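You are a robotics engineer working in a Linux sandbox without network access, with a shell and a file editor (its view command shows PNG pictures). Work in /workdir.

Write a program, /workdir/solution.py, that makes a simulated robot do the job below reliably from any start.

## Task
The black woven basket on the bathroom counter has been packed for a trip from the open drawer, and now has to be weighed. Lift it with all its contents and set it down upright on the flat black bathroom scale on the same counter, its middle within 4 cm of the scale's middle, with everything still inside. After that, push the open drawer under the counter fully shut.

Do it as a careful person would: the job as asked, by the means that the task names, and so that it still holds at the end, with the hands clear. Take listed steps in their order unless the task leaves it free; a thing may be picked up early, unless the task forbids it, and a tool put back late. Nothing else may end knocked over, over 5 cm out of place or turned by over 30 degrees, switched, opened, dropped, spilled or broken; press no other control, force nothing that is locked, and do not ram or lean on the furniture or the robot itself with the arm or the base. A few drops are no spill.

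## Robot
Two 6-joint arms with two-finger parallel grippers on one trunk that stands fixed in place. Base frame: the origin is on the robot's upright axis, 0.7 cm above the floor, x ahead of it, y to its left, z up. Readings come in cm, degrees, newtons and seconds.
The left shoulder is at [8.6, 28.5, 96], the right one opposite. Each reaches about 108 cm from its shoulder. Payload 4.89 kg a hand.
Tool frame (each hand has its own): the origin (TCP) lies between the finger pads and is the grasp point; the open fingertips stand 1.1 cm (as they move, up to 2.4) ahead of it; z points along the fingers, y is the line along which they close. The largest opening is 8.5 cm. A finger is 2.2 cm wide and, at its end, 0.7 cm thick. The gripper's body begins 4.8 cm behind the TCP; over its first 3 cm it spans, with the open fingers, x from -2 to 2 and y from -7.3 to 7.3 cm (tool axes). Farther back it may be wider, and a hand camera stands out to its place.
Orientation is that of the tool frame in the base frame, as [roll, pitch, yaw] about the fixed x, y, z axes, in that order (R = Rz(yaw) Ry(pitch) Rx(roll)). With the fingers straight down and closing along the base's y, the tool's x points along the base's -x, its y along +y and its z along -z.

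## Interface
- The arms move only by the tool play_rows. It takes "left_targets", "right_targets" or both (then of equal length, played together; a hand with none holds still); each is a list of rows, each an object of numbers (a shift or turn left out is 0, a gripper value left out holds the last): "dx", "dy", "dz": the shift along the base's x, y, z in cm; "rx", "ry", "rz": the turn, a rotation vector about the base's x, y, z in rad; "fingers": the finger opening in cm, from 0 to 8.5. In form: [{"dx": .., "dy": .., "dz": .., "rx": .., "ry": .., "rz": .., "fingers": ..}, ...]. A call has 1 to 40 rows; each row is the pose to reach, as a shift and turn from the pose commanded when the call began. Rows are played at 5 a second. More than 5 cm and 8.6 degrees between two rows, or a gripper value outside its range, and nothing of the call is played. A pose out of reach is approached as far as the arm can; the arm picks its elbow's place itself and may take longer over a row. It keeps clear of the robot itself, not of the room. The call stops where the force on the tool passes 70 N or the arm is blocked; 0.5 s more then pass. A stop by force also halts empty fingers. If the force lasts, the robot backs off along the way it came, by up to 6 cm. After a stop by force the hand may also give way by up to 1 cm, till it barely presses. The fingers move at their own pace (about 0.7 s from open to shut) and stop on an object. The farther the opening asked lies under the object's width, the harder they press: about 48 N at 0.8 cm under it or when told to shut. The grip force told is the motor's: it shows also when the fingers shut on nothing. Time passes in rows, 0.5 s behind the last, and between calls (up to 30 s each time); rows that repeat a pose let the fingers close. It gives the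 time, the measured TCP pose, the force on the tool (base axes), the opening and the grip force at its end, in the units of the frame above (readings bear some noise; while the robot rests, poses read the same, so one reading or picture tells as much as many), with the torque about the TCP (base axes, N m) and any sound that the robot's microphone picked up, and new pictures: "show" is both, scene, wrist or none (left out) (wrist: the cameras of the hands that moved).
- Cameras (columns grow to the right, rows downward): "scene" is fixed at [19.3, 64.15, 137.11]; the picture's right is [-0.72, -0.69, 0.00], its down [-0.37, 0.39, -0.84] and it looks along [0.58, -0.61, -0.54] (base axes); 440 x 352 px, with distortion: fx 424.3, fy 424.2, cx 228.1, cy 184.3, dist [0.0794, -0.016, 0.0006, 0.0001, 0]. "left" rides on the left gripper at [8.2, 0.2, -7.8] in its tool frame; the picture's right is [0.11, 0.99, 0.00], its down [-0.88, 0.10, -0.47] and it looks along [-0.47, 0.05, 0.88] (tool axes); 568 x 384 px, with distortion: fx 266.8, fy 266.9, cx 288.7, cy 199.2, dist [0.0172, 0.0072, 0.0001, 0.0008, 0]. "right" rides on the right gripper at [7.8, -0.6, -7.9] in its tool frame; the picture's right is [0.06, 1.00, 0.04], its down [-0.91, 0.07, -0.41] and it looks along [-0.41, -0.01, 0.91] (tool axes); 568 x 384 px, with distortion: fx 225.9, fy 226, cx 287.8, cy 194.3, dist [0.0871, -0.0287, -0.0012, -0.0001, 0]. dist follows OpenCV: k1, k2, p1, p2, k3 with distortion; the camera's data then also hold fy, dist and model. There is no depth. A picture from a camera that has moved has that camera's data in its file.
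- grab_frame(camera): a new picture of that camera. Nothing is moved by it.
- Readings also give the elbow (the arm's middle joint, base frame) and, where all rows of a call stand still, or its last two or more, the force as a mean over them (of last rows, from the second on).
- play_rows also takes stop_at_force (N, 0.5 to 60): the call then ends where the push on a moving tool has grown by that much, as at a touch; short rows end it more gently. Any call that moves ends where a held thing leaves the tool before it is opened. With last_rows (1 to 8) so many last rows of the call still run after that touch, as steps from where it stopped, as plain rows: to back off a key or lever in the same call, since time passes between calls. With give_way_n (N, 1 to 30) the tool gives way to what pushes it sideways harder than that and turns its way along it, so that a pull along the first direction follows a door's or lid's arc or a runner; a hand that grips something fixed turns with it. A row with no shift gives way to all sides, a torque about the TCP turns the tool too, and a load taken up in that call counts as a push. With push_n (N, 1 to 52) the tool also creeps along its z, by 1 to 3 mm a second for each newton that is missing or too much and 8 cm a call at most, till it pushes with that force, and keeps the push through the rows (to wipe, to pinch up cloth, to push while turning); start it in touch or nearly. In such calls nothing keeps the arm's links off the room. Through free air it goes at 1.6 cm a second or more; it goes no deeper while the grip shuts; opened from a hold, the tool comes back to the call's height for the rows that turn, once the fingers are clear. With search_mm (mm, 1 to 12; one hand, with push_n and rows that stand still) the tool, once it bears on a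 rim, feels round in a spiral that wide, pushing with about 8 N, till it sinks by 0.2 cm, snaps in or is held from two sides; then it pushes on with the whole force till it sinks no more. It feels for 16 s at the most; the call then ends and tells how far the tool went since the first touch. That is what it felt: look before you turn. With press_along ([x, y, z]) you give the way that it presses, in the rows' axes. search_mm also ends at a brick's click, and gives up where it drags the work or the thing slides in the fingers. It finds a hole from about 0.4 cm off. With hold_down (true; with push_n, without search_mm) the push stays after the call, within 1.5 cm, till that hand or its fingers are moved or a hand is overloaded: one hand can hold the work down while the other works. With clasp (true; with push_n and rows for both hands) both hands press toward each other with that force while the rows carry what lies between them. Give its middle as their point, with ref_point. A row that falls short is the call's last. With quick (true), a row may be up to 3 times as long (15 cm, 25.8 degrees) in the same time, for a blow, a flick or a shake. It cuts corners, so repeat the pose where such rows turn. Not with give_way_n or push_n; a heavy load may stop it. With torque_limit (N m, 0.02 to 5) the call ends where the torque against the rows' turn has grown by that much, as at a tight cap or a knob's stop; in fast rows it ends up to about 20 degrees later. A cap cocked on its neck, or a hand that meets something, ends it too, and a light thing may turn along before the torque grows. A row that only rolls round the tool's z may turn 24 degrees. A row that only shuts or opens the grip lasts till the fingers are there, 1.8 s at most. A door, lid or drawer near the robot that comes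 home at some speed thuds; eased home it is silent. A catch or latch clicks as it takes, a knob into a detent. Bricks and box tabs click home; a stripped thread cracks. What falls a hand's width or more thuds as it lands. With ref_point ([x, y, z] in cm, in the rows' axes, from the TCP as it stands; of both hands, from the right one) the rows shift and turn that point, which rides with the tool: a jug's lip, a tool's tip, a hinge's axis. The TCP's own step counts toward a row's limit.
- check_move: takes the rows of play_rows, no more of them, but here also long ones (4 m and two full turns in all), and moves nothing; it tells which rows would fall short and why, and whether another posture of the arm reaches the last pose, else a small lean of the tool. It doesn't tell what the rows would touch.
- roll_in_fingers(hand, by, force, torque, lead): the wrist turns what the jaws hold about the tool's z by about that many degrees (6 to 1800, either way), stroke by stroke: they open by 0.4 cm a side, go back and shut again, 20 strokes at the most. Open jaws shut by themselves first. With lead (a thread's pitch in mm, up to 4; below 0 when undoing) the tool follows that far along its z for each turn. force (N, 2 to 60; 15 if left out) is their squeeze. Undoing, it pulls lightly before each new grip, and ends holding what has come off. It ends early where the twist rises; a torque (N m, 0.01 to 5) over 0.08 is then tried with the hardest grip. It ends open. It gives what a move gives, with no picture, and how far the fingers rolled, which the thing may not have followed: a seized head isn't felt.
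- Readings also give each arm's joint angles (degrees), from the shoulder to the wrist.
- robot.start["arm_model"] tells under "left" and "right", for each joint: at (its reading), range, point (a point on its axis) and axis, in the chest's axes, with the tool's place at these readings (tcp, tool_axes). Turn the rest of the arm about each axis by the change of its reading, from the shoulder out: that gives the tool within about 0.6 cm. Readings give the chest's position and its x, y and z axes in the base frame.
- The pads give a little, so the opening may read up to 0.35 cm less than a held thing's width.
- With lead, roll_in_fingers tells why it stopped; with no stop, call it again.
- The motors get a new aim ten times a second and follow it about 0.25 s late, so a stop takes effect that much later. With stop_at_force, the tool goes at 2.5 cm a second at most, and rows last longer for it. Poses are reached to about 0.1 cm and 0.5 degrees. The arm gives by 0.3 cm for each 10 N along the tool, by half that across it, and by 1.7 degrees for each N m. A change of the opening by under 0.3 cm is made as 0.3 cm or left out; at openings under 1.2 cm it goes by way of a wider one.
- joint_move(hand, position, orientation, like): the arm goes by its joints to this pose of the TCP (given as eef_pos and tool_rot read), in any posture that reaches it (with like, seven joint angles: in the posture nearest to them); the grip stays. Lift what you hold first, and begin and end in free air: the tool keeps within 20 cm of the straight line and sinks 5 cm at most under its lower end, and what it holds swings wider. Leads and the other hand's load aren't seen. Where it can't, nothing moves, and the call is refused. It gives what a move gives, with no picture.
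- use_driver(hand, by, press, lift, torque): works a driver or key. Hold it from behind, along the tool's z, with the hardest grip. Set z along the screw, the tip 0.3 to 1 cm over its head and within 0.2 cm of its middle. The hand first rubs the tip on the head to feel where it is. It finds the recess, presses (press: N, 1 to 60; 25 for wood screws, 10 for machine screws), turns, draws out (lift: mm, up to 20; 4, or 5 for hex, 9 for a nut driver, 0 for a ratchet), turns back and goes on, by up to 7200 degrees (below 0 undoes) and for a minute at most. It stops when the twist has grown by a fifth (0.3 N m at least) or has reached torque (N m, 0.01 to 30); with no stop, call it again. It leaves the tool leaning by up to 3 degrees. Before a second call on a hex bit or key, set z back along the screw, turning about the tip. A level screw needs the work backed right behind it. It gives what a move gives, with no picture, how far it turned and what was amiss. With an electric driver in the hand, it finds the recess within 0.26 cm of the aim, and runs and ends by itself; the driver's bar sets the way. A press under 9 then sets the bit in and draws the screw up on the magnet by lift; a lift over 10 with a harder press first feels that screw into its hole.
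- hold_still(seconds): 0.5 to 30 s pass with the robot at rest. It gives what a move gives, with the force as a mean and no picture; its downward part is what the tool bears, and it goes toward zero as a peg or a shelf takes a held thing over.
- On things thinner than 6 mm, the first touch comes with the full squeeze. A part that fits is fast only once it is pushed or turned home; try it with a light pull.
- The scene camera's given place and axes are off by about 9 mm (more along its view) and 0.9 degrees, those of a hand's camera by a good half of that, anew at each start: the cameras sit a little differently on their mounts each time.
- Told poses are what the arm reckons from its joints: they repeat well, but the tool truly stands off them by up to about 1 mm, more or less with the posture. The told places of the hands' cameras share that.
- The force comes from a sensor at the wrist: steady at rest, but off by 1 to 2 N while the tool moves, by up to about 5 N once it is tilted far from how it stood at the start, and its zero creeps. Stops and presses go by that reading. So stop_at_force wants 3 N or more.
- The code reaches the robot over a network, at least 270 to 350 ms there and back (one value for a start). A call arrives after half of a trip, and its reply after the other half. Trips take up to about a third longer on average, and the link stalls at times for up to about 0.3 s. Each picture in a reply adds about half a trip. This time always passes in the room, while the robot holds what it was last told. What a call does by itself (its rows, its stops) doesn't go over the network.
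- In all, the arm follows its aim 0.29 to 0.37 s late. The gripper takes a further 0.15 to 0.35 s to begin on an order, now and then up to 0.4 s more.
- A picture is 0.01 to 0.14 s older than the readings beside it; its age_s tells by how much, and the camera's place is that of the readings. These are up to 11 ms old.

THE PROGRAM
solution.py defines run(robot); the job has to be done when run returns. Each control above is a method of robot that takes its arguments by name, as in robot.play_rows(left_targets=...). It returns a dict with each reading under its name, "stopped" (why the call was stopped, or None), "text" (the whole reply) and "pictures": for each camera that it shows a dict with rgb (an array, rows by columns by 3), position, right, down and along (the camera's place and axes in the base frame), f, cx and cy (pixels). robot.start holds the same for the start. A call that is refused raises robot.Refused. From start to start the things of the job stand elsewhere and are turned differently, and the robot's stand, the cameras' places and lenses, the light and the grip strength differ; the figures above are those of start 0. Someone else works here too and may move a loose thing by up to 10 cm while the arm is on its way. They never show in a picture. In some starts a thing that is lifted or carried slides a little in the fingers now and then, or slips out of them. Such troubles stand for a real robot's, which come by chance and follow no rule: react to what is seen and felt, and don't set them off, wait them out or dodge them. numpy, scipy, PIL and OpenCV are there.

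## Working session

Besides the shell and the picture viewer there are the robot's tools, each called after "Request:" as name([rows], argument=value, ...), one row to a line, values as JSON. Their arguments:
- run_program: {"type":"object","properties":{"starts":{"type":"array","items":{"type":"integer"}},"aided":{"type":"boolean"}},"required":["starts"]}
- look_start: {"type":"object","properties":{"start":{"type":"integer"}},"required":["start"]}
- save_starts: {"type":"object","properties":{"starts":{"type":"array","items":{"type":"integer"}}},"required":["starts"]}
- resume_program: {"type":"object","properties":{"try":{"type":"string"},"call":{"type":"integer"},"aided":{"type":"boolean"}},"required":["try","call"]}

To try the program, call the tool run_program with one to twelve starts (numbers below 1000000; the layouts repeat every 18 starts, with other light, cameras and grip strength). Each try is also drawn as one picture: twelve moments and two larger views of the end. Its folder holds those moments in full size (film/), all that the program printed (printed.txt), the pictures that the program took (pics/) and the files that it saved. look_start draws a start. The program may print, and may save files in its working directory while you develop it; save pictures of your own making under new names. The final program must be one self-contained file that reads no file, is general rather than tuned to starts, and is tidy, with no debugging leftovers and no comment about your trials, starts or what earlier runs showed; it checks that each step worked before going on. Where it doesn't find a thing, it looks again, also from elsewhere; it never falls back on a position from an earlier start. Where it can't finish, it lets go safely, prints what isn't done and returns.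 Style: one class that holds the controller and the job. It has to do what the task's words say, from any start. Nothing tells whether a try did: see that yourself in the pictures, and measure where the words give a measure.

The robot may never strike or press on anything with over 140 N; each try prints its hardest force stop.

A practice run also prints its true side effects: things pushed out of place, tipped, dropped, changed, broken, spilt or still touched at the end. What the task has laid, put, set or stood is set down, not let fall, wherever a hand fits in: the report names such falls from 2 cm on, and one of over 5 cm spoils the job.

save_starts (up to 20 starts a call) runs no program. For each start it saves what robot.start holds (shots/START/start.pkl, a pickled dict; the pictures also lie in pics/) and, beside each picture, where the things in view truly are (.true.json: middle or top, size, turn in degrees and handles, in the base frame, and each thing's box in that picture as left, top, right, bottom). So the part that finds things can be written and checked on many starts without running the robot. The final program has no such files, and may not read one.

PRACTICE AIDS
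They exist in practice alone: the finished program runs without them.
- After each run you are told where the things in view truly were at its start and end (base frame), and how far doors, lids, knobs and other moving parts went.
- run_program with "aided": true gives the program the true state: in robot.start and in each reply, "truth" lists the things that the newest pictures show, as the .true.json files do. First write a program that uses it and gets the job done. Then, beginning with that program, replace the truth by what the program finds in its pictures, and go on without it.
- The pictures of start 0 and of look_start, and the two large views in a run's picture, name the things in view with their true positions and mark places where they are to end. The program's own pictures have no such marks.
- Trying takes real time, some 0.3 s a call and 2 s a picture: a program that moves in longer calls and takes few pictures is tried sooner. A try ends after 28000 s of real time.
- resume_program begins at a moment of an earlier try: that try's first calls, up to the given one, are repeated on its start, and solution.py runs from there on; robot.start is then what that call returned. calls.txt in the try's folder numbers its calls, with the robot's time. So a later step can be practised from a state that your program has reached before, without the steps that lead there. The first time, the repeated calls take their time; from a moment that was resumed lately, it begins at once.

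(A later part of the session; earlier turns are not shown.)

Request:
run_program(starts=[5,8,14,17], aided=true)

```text
start 5: the program ran to its end; ended at 124 s after 49 calls; force stops 0; side effects: none; picture: runs/011_start5/film.png
truly, at the start (base frame, cm): black woven basket middle [77.9, -24.9, 92.4], turned 177.0 degrees; bathroom scale pan top [91.5, 9.3, 87.9], turned -104.0 degrees; top far right counter drawer middle [82.7, 12.5, 64.6], slid to 10.35 (shut 0.0, open 39.3); vapor rub box middle [76.3, -31.7, 95.8], turned -175.0 degrees; blotting papers box middle [77.9, -19.8, 92.7], turned -97.0 degrees; hairbrush middle [81.2, -20.0, 95.9], turned 81.0 degrees; heat patches box middle [78.1, -20.8, 88.6], turned -93.0 degrees; cotton balls box middle [77.6, -31.8, 89.6], turned 177.0 degrees; room spray can middle [71.7, -47.5, 97.8], turned -100.0 degrees
truly, at the end (base frame, cm): black woven basket middle [91.0, 9.6, 94.9], turned 166.0 degrees; top far right counter drawer middle [93.0, 11.6, 64.6], slid to -0.0 (shut 0.0, open 39.3); bathroom scale middle [89.7, 9.8, 86.7], turned -104.0 degrees; cotton balls box middle [89.4, 3.0, 92.1], turned 166.0 degrees; room spray can middle [71.7, -47.5, 97.8], turned -100.0 degrees; vapor rub box middle [88.3, 3.3, 98.3], turned 174.0 degrees; heat patches box middle [92.1, 13.7, 91.0], turned -104.0 degrees; blotting papers box middle [92.1, 14.8, 95.2], turned -108.0 degrees; body mist can middle [81.3, -48.4, 96.7], turned -115.0 degrees; tanning mousse can middle [70.8, -63.7, 95.9], turned -125.0 degrees; nail brush middle [91.9, 12.4, 60.8], turned -97.0 degrees; pin tin lid middle [92.5, 22.3, 60.8], turned to -0.0 degrees (shut 0.0, open 110.0); left arm of the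 red reading glasses middle [76.5, -57.5, 87.8], turned to 0.0 degrees (shut 0.0, open 80.0)
truly, parts that move: top far right counter drawer slides from 0 (shut) to 393 (open) mm: 103.5 at the start, 0 to 103.8 on the way, -0 at the end; left arm of the red reading glasses turns from 0 (shut) to 80 (open) degrees: 0 at the start, 0 to 0 on the way, 0 at the end; soap dispenser pump slides from 0 (shut) to 13 (open) mm: -0 at the start, -0 to -0 on the way, -0 at the end; right arm of the red reading glasses turns from 0 (shut) to 80 (open) degrees: 0 at the start, 0 to 0 on the way, 0 at the end; pin tin lid turns from 0 (shut) to 110 (open) degrees: -0 at the start, -0 to -0 on the way, -0 at the end; pin tin lid turns from 0 (shut) to 110 (open) degrees: -0 at the start, -0 to -0 on the way, -0 at the end; pin tin lid turns from 0 (shut) to 110 (open) degrees: -0 at the start, -0 to -0 on the way, -0 at the end; pin tin lid turns from 0 (shut) to 110 (open) degrees: -0 at the start, -0 to -0 on the way, -0 at the end
The basket stands on the scale and the drawer is shut.

start 8: the program ran to its end; ended at 121 s after 44 calls; force stops 0; side effects: none; picture: runs/011_start8/film.png
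truly, at the start (base frame, cm): black woven basket middle [76.6, -17.6, 81.8], turned -180.0 degrees; bathroom scale pan top [86.1, 23.8, 77.8], turned -102.0 degrees; top far right counter drawer middle [77.8, 14.5, 56.8], slid to 9.31 (shut 0.0, open 35.4); vapor rub box middle [75.5, -23.8, 84.8], turned -172.0 degrees; bathroom scale middle [84.4, 24.2, 76.6], turned -102.0 degrees; room spray can middle [72.8, -40.1, 86.6], turned -95.0 degrees; blotting papers box middle [76.4, -13.0, 82.0], turned -94.0 degrees; hairbrush middle [79.4, -13.1, 84.9], turned 84.0 degrees; cotton balls box middle [76.6, -23.8, 79.3], turned -180.0 degrees; heat patches box middle [76.6, -13.9, 78.3], turned -90.0 degrees; body mist can middle [81.5, -40.1, 85.7], turned -110.0 degrees
truly, at the end (base frame, cm): black woven basket middle [85.7, 23.7, 84.0], turned 167.0 degrees; top far right counter drawer middle [87.2, 14.5, 56.8], slid to -0.0 (shut 0.0, open 35.4); vapor rub box middle [83.3, 18.0, 87.1], turned 175.0 degrees; cotton balls box middle [84.4, 17.7, 81.5], turned 167.0 degrees; bathroom scale middle [84.4, 24.2, 76.6], turned -102.0 degrees; heat patches box middle [86.6, 27.3, 80.6], turned -103.0 degrees; blotting papers box middle [86.6, 28.3, 84.3], turned -107.0 degrees; hairbrush middle [89.5, 27.5, 87.2], turned 71.0 degrees; room spray can middle [72.8, -40.1, 86.6], turned -95.0 degrees
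truly, parts that move: top far right counter drawer slides from 0 (shut) to 354 (open) mm: 93.1 at the start, 0 to 93.1 on the way, -0 at the end; left arm of the red reading glasses turns from 0 (shut) to 80 (open) degrees: 0 at the start, 0 to 0 on the way, 0 at the end; right arm of the red reading glasses turns from 0 (shut) to 80 (open) degrees: 0 at the start, 0 to 0 on the way, 0 at the end; pin tin lid turns from 0 (shut) to 110 (open) degrees: -0 at the start, -0 to -0 on the way, -0 at the end; ultrasonic cleaner start button slides from 0 (shut) to 3 (open) mm: -0 at the start, -0 to -0 on the way, -0 at the end; soap dispenser pump slides from 0 (shut) to 12 (open) mm: -0 at the start, -0 to -0 on the way, -0 at the end; pin tin lid turns from 0 (shut) to 110 (open) degrees: -0 at the start, -0 to -0 on the way, -0 at the end; pin tin lid turns from 0 (shut) to 110 (open) degrees: -0 at the start, -0 to -0 on the way, -0 at the end
The basket stands on the scale and the drawer is shut.

start 14: the program ran to its end; ended at 133 s after 48 calls; force stops 0; side effects: none; picture: runs/011_start14/film.png
truly, at the start (base frame, cm): black woven basket middle [78.2, -20.3, 83.6], turned -177.0 degrees; bathroom scale pan top [84.9, 31.2, 79.6], turned -98.0 degrees; top far right counter drawer middle [78.3, 12.2, 58.5], slid to 9.33 (shut 0.0, open 35.5); vapor rub box middle [77.4, -26.5, 86.7], turned -169.0 degrees; blotting papers box middle [77.7, -15.6, 83.9], turned -91.0 degrees; hairbrush middle [80.7, -15.5, 86.8], turned 87.0 degrees; cotton balls box middle [78.5, -26.4, 81.1], turned -177.0 degrees; room spray can middle [76.3, -42.7, 88.4], turned -92.0 degrees; heat patches box middle [78.0, -16.5, 80.1], turned -87.0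 degrees; body mist can middle [84.9, -42.3, 87.5], turned -107.0 degrees; bathroom scale middle [83.2, 31.4, 78.5], turned -98.0 degrees; tanning mousse can middle [77.6, -57.3, 86.8], turned -117.0 degrees; left arm of the red reading glasses middle [81.8, -51.0, 79.5], turned to -0.0 degrees (shut 0.0, open 80.0); scent refill can middle [97.7, -38.1, 88.0], turned -102.0 degrees; basin stopper middle [96.0, -13.0, 78.6], turned 129.0 degrees
truly, at the end (base frame, cm): black woven basket middle [84.8, 31.2, 85.9], turned 172.0 degrees; top far right counter drawer middle [87.6, 12.7, 58.5], slid to -0.0 (shut 0.0, open 35.5); vapor rub box middle [82.9, 25.2, 88.9], turned -180.0 degrees; cotton balls box middle [84.0, 25.1, 83.3], turned 172.0 degrees; bathroom scale middle [83.2, 31.4, 78.5], turned -98.0 degrees; heat patches box middle [85.4, 34.9, 82.4], turned -98.0 degrees; blotting papers box middle [85.4, 35.9, 86.1], turned -102.0 degrees; room spray can middle [76.3, -42.7, 88.4], turned -92.0 degrees; pin tin lid middle [85.7, 22.2, 55.1], turned to -0.0 degrees (shut 0.0, open 110.0); nail brush middle [88.2, 13.4, 55.1], turned -110.0 degrees; hairbrush middle [88.3, 35.4, 89.0], turned 76.0 degrees
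truly, parts that move: top far right counter drawer slides from 0 (shut) to 355 (open) mm: 93.3 at the start, 0 to 93.3 on the way, -0 at the end; left arm of the red reading glasses turns from 0 (shut) to 80 (open) degrees: -0 at the start, -0 to -0 on the way, -0 at the end; soap dispenser pump slides from 0 (shut) to 12 (open) mm: -0 at the start, -0 to -0 on the way, -0 at the end; right arm of the red reading glasses turns from 0 (shut) to 80 (open) degrees: 0 at the start, 0 to 0 on the way, 0 at the end; ultrasonic cleaner start button slides from 0 (shut) to 3 (open) mm: -0 at the start, -0 to -0 on the way, -0 at the end; pin tin lid turns from 0 (shut) to 110 (open) degrees: -0 at the start, -0 to -0 on the way, -0 at the end; top right counter drawer slides from 0 (shut) to 355 (open) mm: 0 at the start, 0 to 0 on the way, 0 at the end; pin tin lid turns from 0 (shut) to 110 (open) degrees: -0 at the start, -0 to -0 on the way, -0 at the end
The basket stands on the scale and the drawer is shut.

start 17: the program ran to its end; ended at 135 s after 49 calls; force stops 0; side effects: none; picture: runs/011_start17/film.png
truly, at the start (base frame, cm): black woven basket middle [70.7, -29.9, 92.1], turned 180.0 degrees; bathroom scale pan top [86.5, 20.9, 87.6], turned -90.0 degrees; top far right counter drawer middle [75.2, 8.0, 64.1], slid to 10.39 (shut 0.0, open 39.5); hairbrush middle [73.8, -24.8, 95.6], turned 84.0 degrees; blotting papers box middle [70.5, -24.7, 92.4], turned -94.0 degrees; vapor rub box middle [69.4, -36.7, 95.5], turned -172.0 degrees; heat patches box middle [70.7, -25.7, 88.2], turned -90.0 degrees; cotton balls box middle [70.7, -36.7, 89.3], turned 180.0 degrees; bathroom scale middle [84.6, 20.9, 86.4], turned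 -90.0 degrees; room spray can middle [64.4, -52.3, 97.5], turned -100.0 degrees
truly, at the end (base frame, cm): black woven basket middle [85.1, 20.7, 94.6], turned 180.0 degrees; top far right counter drawer middle [85.5, 7.1, 64.1], slid to -0.0 (shut 0.0, open 39.5); room spray can middle [64.4, -52.3, 97.5], turned -100.0 degrees; vapor rub box middle [83.7, 13.8, 98.0], turned -173.0 degrees; cotton balls box middle [85.0, 13.8, 91.8], turned 179.0 degrees; bathroom scale middle [84.6, 20.9, 86.4], turned -90.0 degrees; body mist can middle [74.0, -53.2, 96.4], turned -115.0 degrees; heat patches box middle [85.1, 24.9, 90.7], turned -91.0 degrees; blotting papers box middle [84.9, 25.9, 94.9], turned -95.0 degrees; tanning mousse can middle [63.6, -68.6, 95.6], turned -125.0 degrees; hairbrush middle [88.3, 25.8, 98.1], turned 83.0 degrees; nail brush middle [84.4, 8.0, 60.4], turned -97.0 degrees; left arm of the red reading glasses middle [69.2, -62.3, 87.5], turned to 0.0 degrees (shut 0.0, open 80.0); pin tin lid middle [84.9, 17.9, 60.4], turned to -0.0 degrees (shut 0.0, open 110.0); pumice stone middle [83.3, -4.4, 60.4], turned -115.0 degrees; scent refill can middle [88.7, -50.5, 97.0], turned -110.0 degrees
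truly, parts that move: top far right counter drawer slides from 0 (shut) to 395 (open) mm: 103.9 at the start, 0 to 103.9 on the way, -0 at the end; soap dispenser pump slides from 0 (shut) to 14 (open) mm: -0 at the start, -0 to -0 on the way, -0 at the end; right arm of the red reading glasses turns from 0 (shut) to 80 (open) degrees: 0 at the start, 0 to 0 on the way, 0 at the end; left arm of the red reading glasses turns from 0 (shut) to 80 (open) degrees: 0 at the start, 0 to 0 on the way, 0 at the end; ultrasonic cleaner start button slides from 0 (shut) to 4 (open) mm: -0 at the start, -0 to -0 on the way, -0 at the end; pin tin lid turns from 0 (shut) to 110 (open) degrees: -0 at the start, -0 to -0 on the way, -0 at the end; pin tin lid turns from 0 (shut) to 110 (open) degrees: -0 at the start, -0 to -0 on the way, -0 at the end; pin tin lid turns from 0 (shut) to 110 (open) degrees: -0 at the start, -0 to -0 on the way, -0 at the end
The basket stands on the scale and the drawer is shut.
```

```bash
cd /workdir && cat runs/011_start5/log.txt | cut -c1-210; for s in 8 14 17; do echo == $s; grep -E "LOC|OPEN|push_dr|heard|reach" runs/011_start$s/log.txt | cut -c1-220; done
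```

```text
1 survey 1.4 [52.13, 20.62, 123.0] [0.1, 0.5, -0.9] [-0.1, 0.0, 0.0] 8.52 0.0 [77.9, -24.9, 92.4] 177.0 0 10.35 
2 survey 4.9 [78.09, 18.03, 121.94] [-0.9, -0.6, 0.2] [0.05, -0.17, 0.02] 8.52 0.0 [77.9, -24.9, 92.4] 177.0 0 10.35 
5 survey 8.0 [77.91, 36.0, 122.08] [-1.0, -1.1, 0.4] [0.15, -0.17, 0.04] 8.52 0.1 [77.9, -24.9, 92.4] 177.0 0 10.35 
  LOC basket 2 [78.06, -24.82, 85.99, -0.01, -0.0, -2.31, 1.07] sight 0.78 share 0.85 score 0.86 
  LOC scale 2 [89.96, 9.2, 85.35, 0.0, -0.0, -12.75, 1.07] sight 0.75 share 0.88 score 0.52 
8 inspect_basket 15.3 [69.07, -18.84, 120.99] [-0.9, -0.1, 1.0] [0.05, -0.15, 0.0] 8.52 0.1 [77.9, -24.9, 92.4] 177.0 0 10.35 
  LOC basket 1 [77.89, -25.54, 85.6, 0.0, -0.0, -1.3, 1.07] sight 0.77 share 0.93 score 0.42 
10 grip_basket 18.1 [65.05, -25.8, 106.41] [-0.6, -0.2, 0.8] [0.06, -0.12, 0.01] 5.04 0.1 [77.9, -24.9, 92.4] 177.0 0 10.35 
  LOC basket 1 [77.89, -25.41, 85.47, -0.01, -0.0, -1.21, 1.07] sight 0.82 share 0.79 score 0.34 
12 grip_basket 22.9 [66.74, -25.72, 99.15] [-0.8, -0.2, 1.2] [0.06, -0.11, 0.02] 5.04 0.1 [77.9, -24.9, 92.4] 177.0 0 10.35 
13 grip_basket 24.6 [66.73, -25.73, 99.16] [-0.9, -0.2, 1.1] [0.04, -0.12, 0.01] 2.64 0.3 [77.9, -24.9, 92.4] 177.0 0 10.35 
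14 grip_basket 28.6 [67.64, -25.89, 95.46] [-1.0, -0.1, 1.8] [0.06, -0.12, 0.0] 2.64 0.1 [77.9, -24.9, 92.4] 177.0 0 10.35 stopped in row 16 (left hand): TOUCH
  LOC basket 1 [78.16, -25.05, 85.13, -0.01, 0.0, -1.08, 1.07] sight 0.71 share 0.77 score 0.27 
16 grip_basket 31.1 [67.63, -25.88, 95.47] [-5.8, 1.3, 3.4] [0.89, -0.19, 0.65] 0.76 86.1 [77.9, -24.9, 92.4] 178.0 0 10.35 
17 carry_to 34.2 [67.51, -25.93, 99.64] [-0.6, 0.1, -5.8] [-0.13, 0.56, -0.02] 0.76 86.8 [77.8, -24.9, 96.7] 178.0 1 10.35 
18 carry_to 51.1 [80.47, 10.7, 99.65] [-0.8, -0.5, -6.0] [0.06, 0.51, 0.01] 0.76 87.2 [90.8, 9.7, 96.7] 167.0 1 10.35 
19 carry_to_scale 54.1 [80.49, 10.73, 99.71] [-0.6, -0.1, -5.9] [0.03, 0.56, -0.01] 0.76 86.8 [90.8, 9.7, 96.8] 167.0 1 10.35 
  LOC scale 2 [89.92, 10.36, 85.53, 0.0, -0.0, -13.09, 1.07] sight 0.26 share 0.72 score 0.13 
22 set_down_basket 58.1 [80.46, 10.71, 97.94] [-0.2, 0.2, -3.3] [-0.03, 0.57, 0.0] 0.76 86.8 [90.8, 9.7, 95.0] 167.0 1 10.35 stopped in row 10 (left hand): TOUCH
23 set_down_basket 59.4 [80.5, 10.75, 97.91] [-0.8, 0.1, 2.9] [-0.15, 0.38, -0.01] 0.76 86.7 [90.8, 9.7, 95.1] 167.0 1 10.35 
24 release_basket 62.0 [80.41, 10.74, 97.92] [-0.7, 0.0, 0.8] [0.01, -0.12, -0.02] 2.59 0.1 [91.0, 9.6, 94.9] 166.0 0 10.35 
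25 release_basket 67.5 [77.97, 11.38, 108.34] [-0.5, -0.2, 0.4] [0.03, -0.11, -0.02] 2.59 0.0 [91.0, 9.6, 94.9] 166.0 0 10.35 
26 inspect_basket 69.3 [81.77, 15.02, 122.91] [-1.2, -0.4, 1.3] [0.1, -0.19, 0.03] 8.52 0.1 [91.0, 9.6, 94.9] 166.0 0 10.35 
  LOC basket 1 [91.79, 9.1, 87.36, -1.2, -2.62, -13.66, 1.07] sight 0.90 share 0.89 score 0.40 
28 view_drawer 73.7 [66.98, 4.22, 113.51] [0.4, 0.4, -1.1] [-0.06, 0.1, 0.01] 8.52 0.1 [91.0, 9.6, 94.9] 166.0 0 10.35 
30 view_drawer 76.2 [49.97, 4.17, 108.51] [0.3, 0.2, 0.0] [-0.04, 0.01, 0.01] 8.52 0.0 [91.0, 9.6, 94.9] 166.0 0 10.35 
  LOC drawer 2 [66.71, 13.79, 81.49, -0.01, 0.0, -3.72, 1.07] sight 1.00 share 0.99 score 0.83 
32 view_drawer 79.1 [68.73, 13.83, 113.45] [0.0, 0.8, -1.3] [-0.12, 0.07, 0.03] 8.52 0.1 [91.0, 9.6, 94.9] 166.0 0 10.35 
34 view_drawer 81.6 [51.69, 13.81, 108.54] [-0.4, 0.2, 0.3] [-0.02, -0.06, -0.01] 8.52 0.1 [91.0, 9.6, 94.9] 166.0 0 10.35 
  LOC drawer 2 [66.86, 13.79, 81.57, -0.01, 0.0, -3.75, 1.07] sight 1.00 share 0.99 score 0.94 
  OPEN 10.48 (/k 9.80) handle [62.91, 14.04, 68.73]
36 grip_handle 86.0 [56.32, 14.39, 86.76] [-1.4, -0.8, 4.5] [0.1, 0.32, 0.04] 5.52 0.1 [91.0, 9.6, 94.9] 166.0 0 10.35 
37 grip_handle 88.1 [58.3, 14.35, 68.69] [-1.4, -0.6, 4.6] [0.11, 0.32, 0.03] 5.52 0.0 [91.0, 9.6, 94.9] 166.0 0 10.35 
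38 grip_handle 91.8 [63.29, 14.08, 68.74] [-4.0, 0.2, 4.3] [0.07, 0.24, 0.04] 5.52 0.0 [91.0, 9.6, 94.9] 166.0 0 10.34 
39 grip_handle 93.9 [63.3, 14.08, 68.74] [-1.7, -0.8, 4.4] [0.09, 0.29, 0.04] 3.24 0.0 [91.0, 9.6, 94.9] 166.0 0 10.34 
40 grip_handle 96.2 [63.29, 14.08, 68.74] [-1.9, -0.7, 4.5] [0.08, 0.29, 0.04] 2.23 0.0 [91.0, 9.6, 94.9] 166.0 0 10.34 
41 grip_handle 98.1 [63.34, 14.06, 68.82] [-0.4, -0.9, 6.8] [0.12, 0.25, 0.04] 1.44 1.5 [91.0, 9.6, 94.9] 166.0 0 10.34 
42 grip_handle 100.4 [63.4, 14.08, 69.06] [-3.3, 0.7, 4.7] [-0.2, -0.39, -0.56] 0.96 86.9 [91.0, 9.6, 94.9] 166.0 0 10.38 
43 push_drawer 105.1 [69.84, 13.49, 69.02] [-0.2, -2.1, 4.0] [0.24, 0.36, 0.64] 0.96 87.0 [91.0, 9.6, 94.9] 166.0 0 3.93 
44 push_drawer 111.0 [73.56, 13.18, 69.03] [30.5, -17.5, 2.0] [0.76, 0.3, 1.94] 0.96 86.3 [91.0, 9.6, 94.9] 166.0 0 0.2 stopped in row 25 (left hand): TOUCH
45 push_drawer 114.9 [73.75, 13.17, 69.05] [-4.1, -12.3, 4.9] [0.6, 0.28, 0.91] 0.96 86.7 [91.0, 9.6, 94.9] 166.0 0 0.0 stopped in row 16 (left hand): TOUCH
46 push_drawer 116.7 [73.75, 13.18, 69.04] [-4.3, -12.7, 4.6] [0.63, 0.28, 0.94] 0.96 86.8 [91.0, 9.6, 94.9] 166.0 0 -0.0 stopped in row 5 (left hand): TOUCH
47 release_handle 119.0 [73.71, 13.2, 69.05] [-3.0, 0.2, 4.4] [0.1, 0.29, 0.08] 4.0 0.1 [91.0, 9.6, 94.9] 166.0 0 -0.0 
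48 release_handle 121.5 [63.79, 14.14, 68.98] [-1.4, -0.5, 4.6] [0.09, 0.31, 0.03] 4.0 0.0 [91.0, 9.6, 94.9] 166.0 0 -0.0 
49 release_handle 123.6 [59.8, 14.5, 89.04] [-1.6, -0.6, 4.2] [0.08, 0.25, 0.01] 4.0 0.0 [91.0, 9.6, 94.9] 166.0 0 -0.0 
== 8
  LOC basket 2 [75.91, -17.49, 75.75, 0.0, 0.0, 0.27, 0.95] sight 0.96 share 0.97 score 1.23 
  LOC scale 2 [84.98, 23.47, 75.77, -0.0, -0.0, -12.36, 0.95] sight 1.00 share 0.91 score 0.77 
  LOC basket 1 [76.66, -18.08, 76.14, -0.0, 0.0, 0.19, 0.95] sight 0.93 share 0.92 score 0.50 
  LOC basket 1 [75.29, -18.02, 76.23, -0.0, -0.0, 3.05, 0.95] sight 0.88 share 0.77 score 0.41 
  LOC basket 1 [76.25, -17.73, 74.98, -0.0, 0.0, 0.24, 0.95] sight 0.68 share 0.84 score 0.37 
  LOC scale 2 [84.04, 24.25, 76.58, -0.0, 0.0, -12.67, 0.95] sight 0.34 share 0.69 score 0.15 
  LOC basket 1 [85.91, 23.32, 78.33, 0.59, -0.79, -12.56, 0.95] sight 0.92 share 0.83 score 0.47 
  LOC drawer 2 [63.7, 13.92, 72.08, -0.0, -0.0, 0.19, 0.95] sight 0.88 share 0.99 score 0.91 
  OPEN 9.34 (/k 9.80) handle [60.17, 13.91, 60.64]
39 push_drawer 103.9 [65.91, 13.97, 60.81] [-2.8, -0.5, 4.8] [-0.14, 0.15, 0.25] 0.87 42.3 [85.7, 23.7, 84.0] 167.0 0 3.54 
40 push_drawer 110.3 [69.35, 13.97, 60.83] [8.5, -2.4, 1.4] [-0.03, 0.08, 0.3] 0.87 42.4 [85.7, 23.7, 84.0] 167.0 0 0.11 stopped in row 28 (left hand): TOUCH
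41 push_drawer 113.5 [69.44, 13.98, 60.81] [-0.2, -0.8, 3.5] [-0.03, 0.09, 0.31] 0.87 42.7 [85.7, 23.7, 84.0] 167.0 0 0.0 stopped in row 12 (left hand): TOUCH
== 14
  LOC basket 2 [78.74, -19.93, 77.75, 0.0, 0.0, 3.22, 0.96] sight 1.00 share 0.95 score 1.18 
  LOC scale 2 [84.04, 31.13, 77.41, -0.0, -0.0, -7.74, 0.96] sight 0.93 share 0.94 score 0.97 
  LOC basket 1 [78.67, -20.4, 77.85, -0.0, 0.0, 3.55, 0.96] sight 0.93 share 0.92 score 0.49 
  LOC basket 1 [77.9, -20.86, 78.9, -0.01, -0.0, 3.71, 0.96] sight 0.88 share 0.82 score 0.48 
  LOC basket 1 [78.73, -20.3, 77.93, 0.0, 0.0, 3.39, 0.96] sight 0.68 share 0.88 score 0.43 
  LOC scale 2 [83.9, 31.71, 78.52, -0.0, 0.0, -7.81, 0.96] sight 0.33 share 0.89 score 0.28 
  LOC basket 1 [85.3, 31.05, 79.95, 0.12, 1.27, -7.95, 0.96] sight 0.91 share 0.81 score 0.49 
  LOC drawer 2 [64.32, 10.72, 74.01, -0.01, -0.0, 3.48, 0.96] sight 0.95 share 1.00 score 0.93 
  LOC drawer 2 [64.26, 10.72, 73.99, -0.0, -0.0, 3.54, 0.96] sight 1.00 share 0.99 score 0.97 
  OPEN 9.20 (/k 9.60) handle [60.72, 10.5, 62.5]
43 push_drawer 114.6 [66.33, 10.81, 62.64] [-1.0, -3.9, 3.0] [0.5, 0.03, 1.25] 0.88 91.2 [84.8, 31.2, 85.9] 172.0 0 3.57 
44 push_drawer 123.2 [69.93, 11.02, 62.61] [1.0, -6.2, 4.7] [0.52, 0.21, 1.28] 0.88 91.1 [84.8, 31.2, 85.9] 172.0 0 0.04 
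45 push_drawer 125.5 [69.99, 11.03, 62.62] [-1.6, -4.4, 2.9] [0.28, 0.09, 0.32] 0.88 90.4 [84.8, 31.2, 85.9] 172.0 0 0.0 stopped in row 8 (left hand): TOUCH
== 17
  LOC basket 2 [70.87, -29.42, 85.67, -0.0, -0.0, -0.4, 1.06] sight 0.70 share 0.93 score 0.84 
  LOC scale 2 [84.27, 21.19, 84.29, 0.0, 0.0, -0.01, 1.06] sight 0.91 share 0.97 score 0.96 
  LOC basket 1 [70.39, -29.62, 84.58, 0.0, 0.0, -0.64, 1.06] sight 0.91 share 0.92 score 0.54 
  LOC basket 1 [70.89, -29.9, 85.47, -0.0, 0.0, -0.8, 1.06] sight 0.82 share 0.81 score 0.34 
  LOC basket 1 [71.12, -29.6, 85.19, -0.0, 0.0, -0.95, 1.06] sight 0.72 share 0.78 score 0.29 
  LOC scale 2 [84.78, 21.67, 85.58, -0.0, -0.0, -0.06, 1.06] sight 0.33 share 0.97 score 0.32 
  LOC basket 1 [84.78, 20.96, 87.04, 0.57, 1.59, -1.16, 1.06] sight 0.91 share 0.89 score 0.50 
  LOC drawer 2 [60.17, 10.08, 81.22, 0.01, -0.0, -5.29, 1.06] sight 1.00 share 0.98 score 0.89 
  LOC drawer 2 [60.21, 9.89, 81.2, 0.01, -0.0, -5.25, 1.06] sight 0.98 share 0.97 score 0.91 
  OPEN 10.42 (/k 9.80) handle [56.29, 10.25, 68.44]
43 push_drawer 116.0 [63.08, 9.65, 68.61] [-4.4, -3.1, 2.1] [0.29, -0.38, 1.58] 0.99 79.0 [85.1, 20.7, 94.6] 180.0 0 3.22 
44 push_drawer 120.6 [66.11, 9.39, 68.6] [23.0, -7.6, -1.0] [0.13, -0.32, 0.68] 0.96 78.5 [85.1, 20.7, 94.6] 180.0 0 0.18 stopped in row 19 (left hand): TOUCH
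45 push_drawer 124.9 [66.28, 9.36, 68.58] [-2.3, -1.6, 4.0] [-0.29, -0.3, -0.53] 0.96 78.5 [85.1, 20.7, 94.6] 180.0 0 0.0 stopped in row 17 (left hand): TOUCH
46 push_drawer 127.0 [66.3, 9.36, 68.57] [-3.6, 1.2, 3.2] [-0.27, -0.34, -0.52] 0.96 78.6 [85.1, 20.7, 94.6] 180.0 0 -0.0 stopped in row 6 (left hand): TOUCH
```

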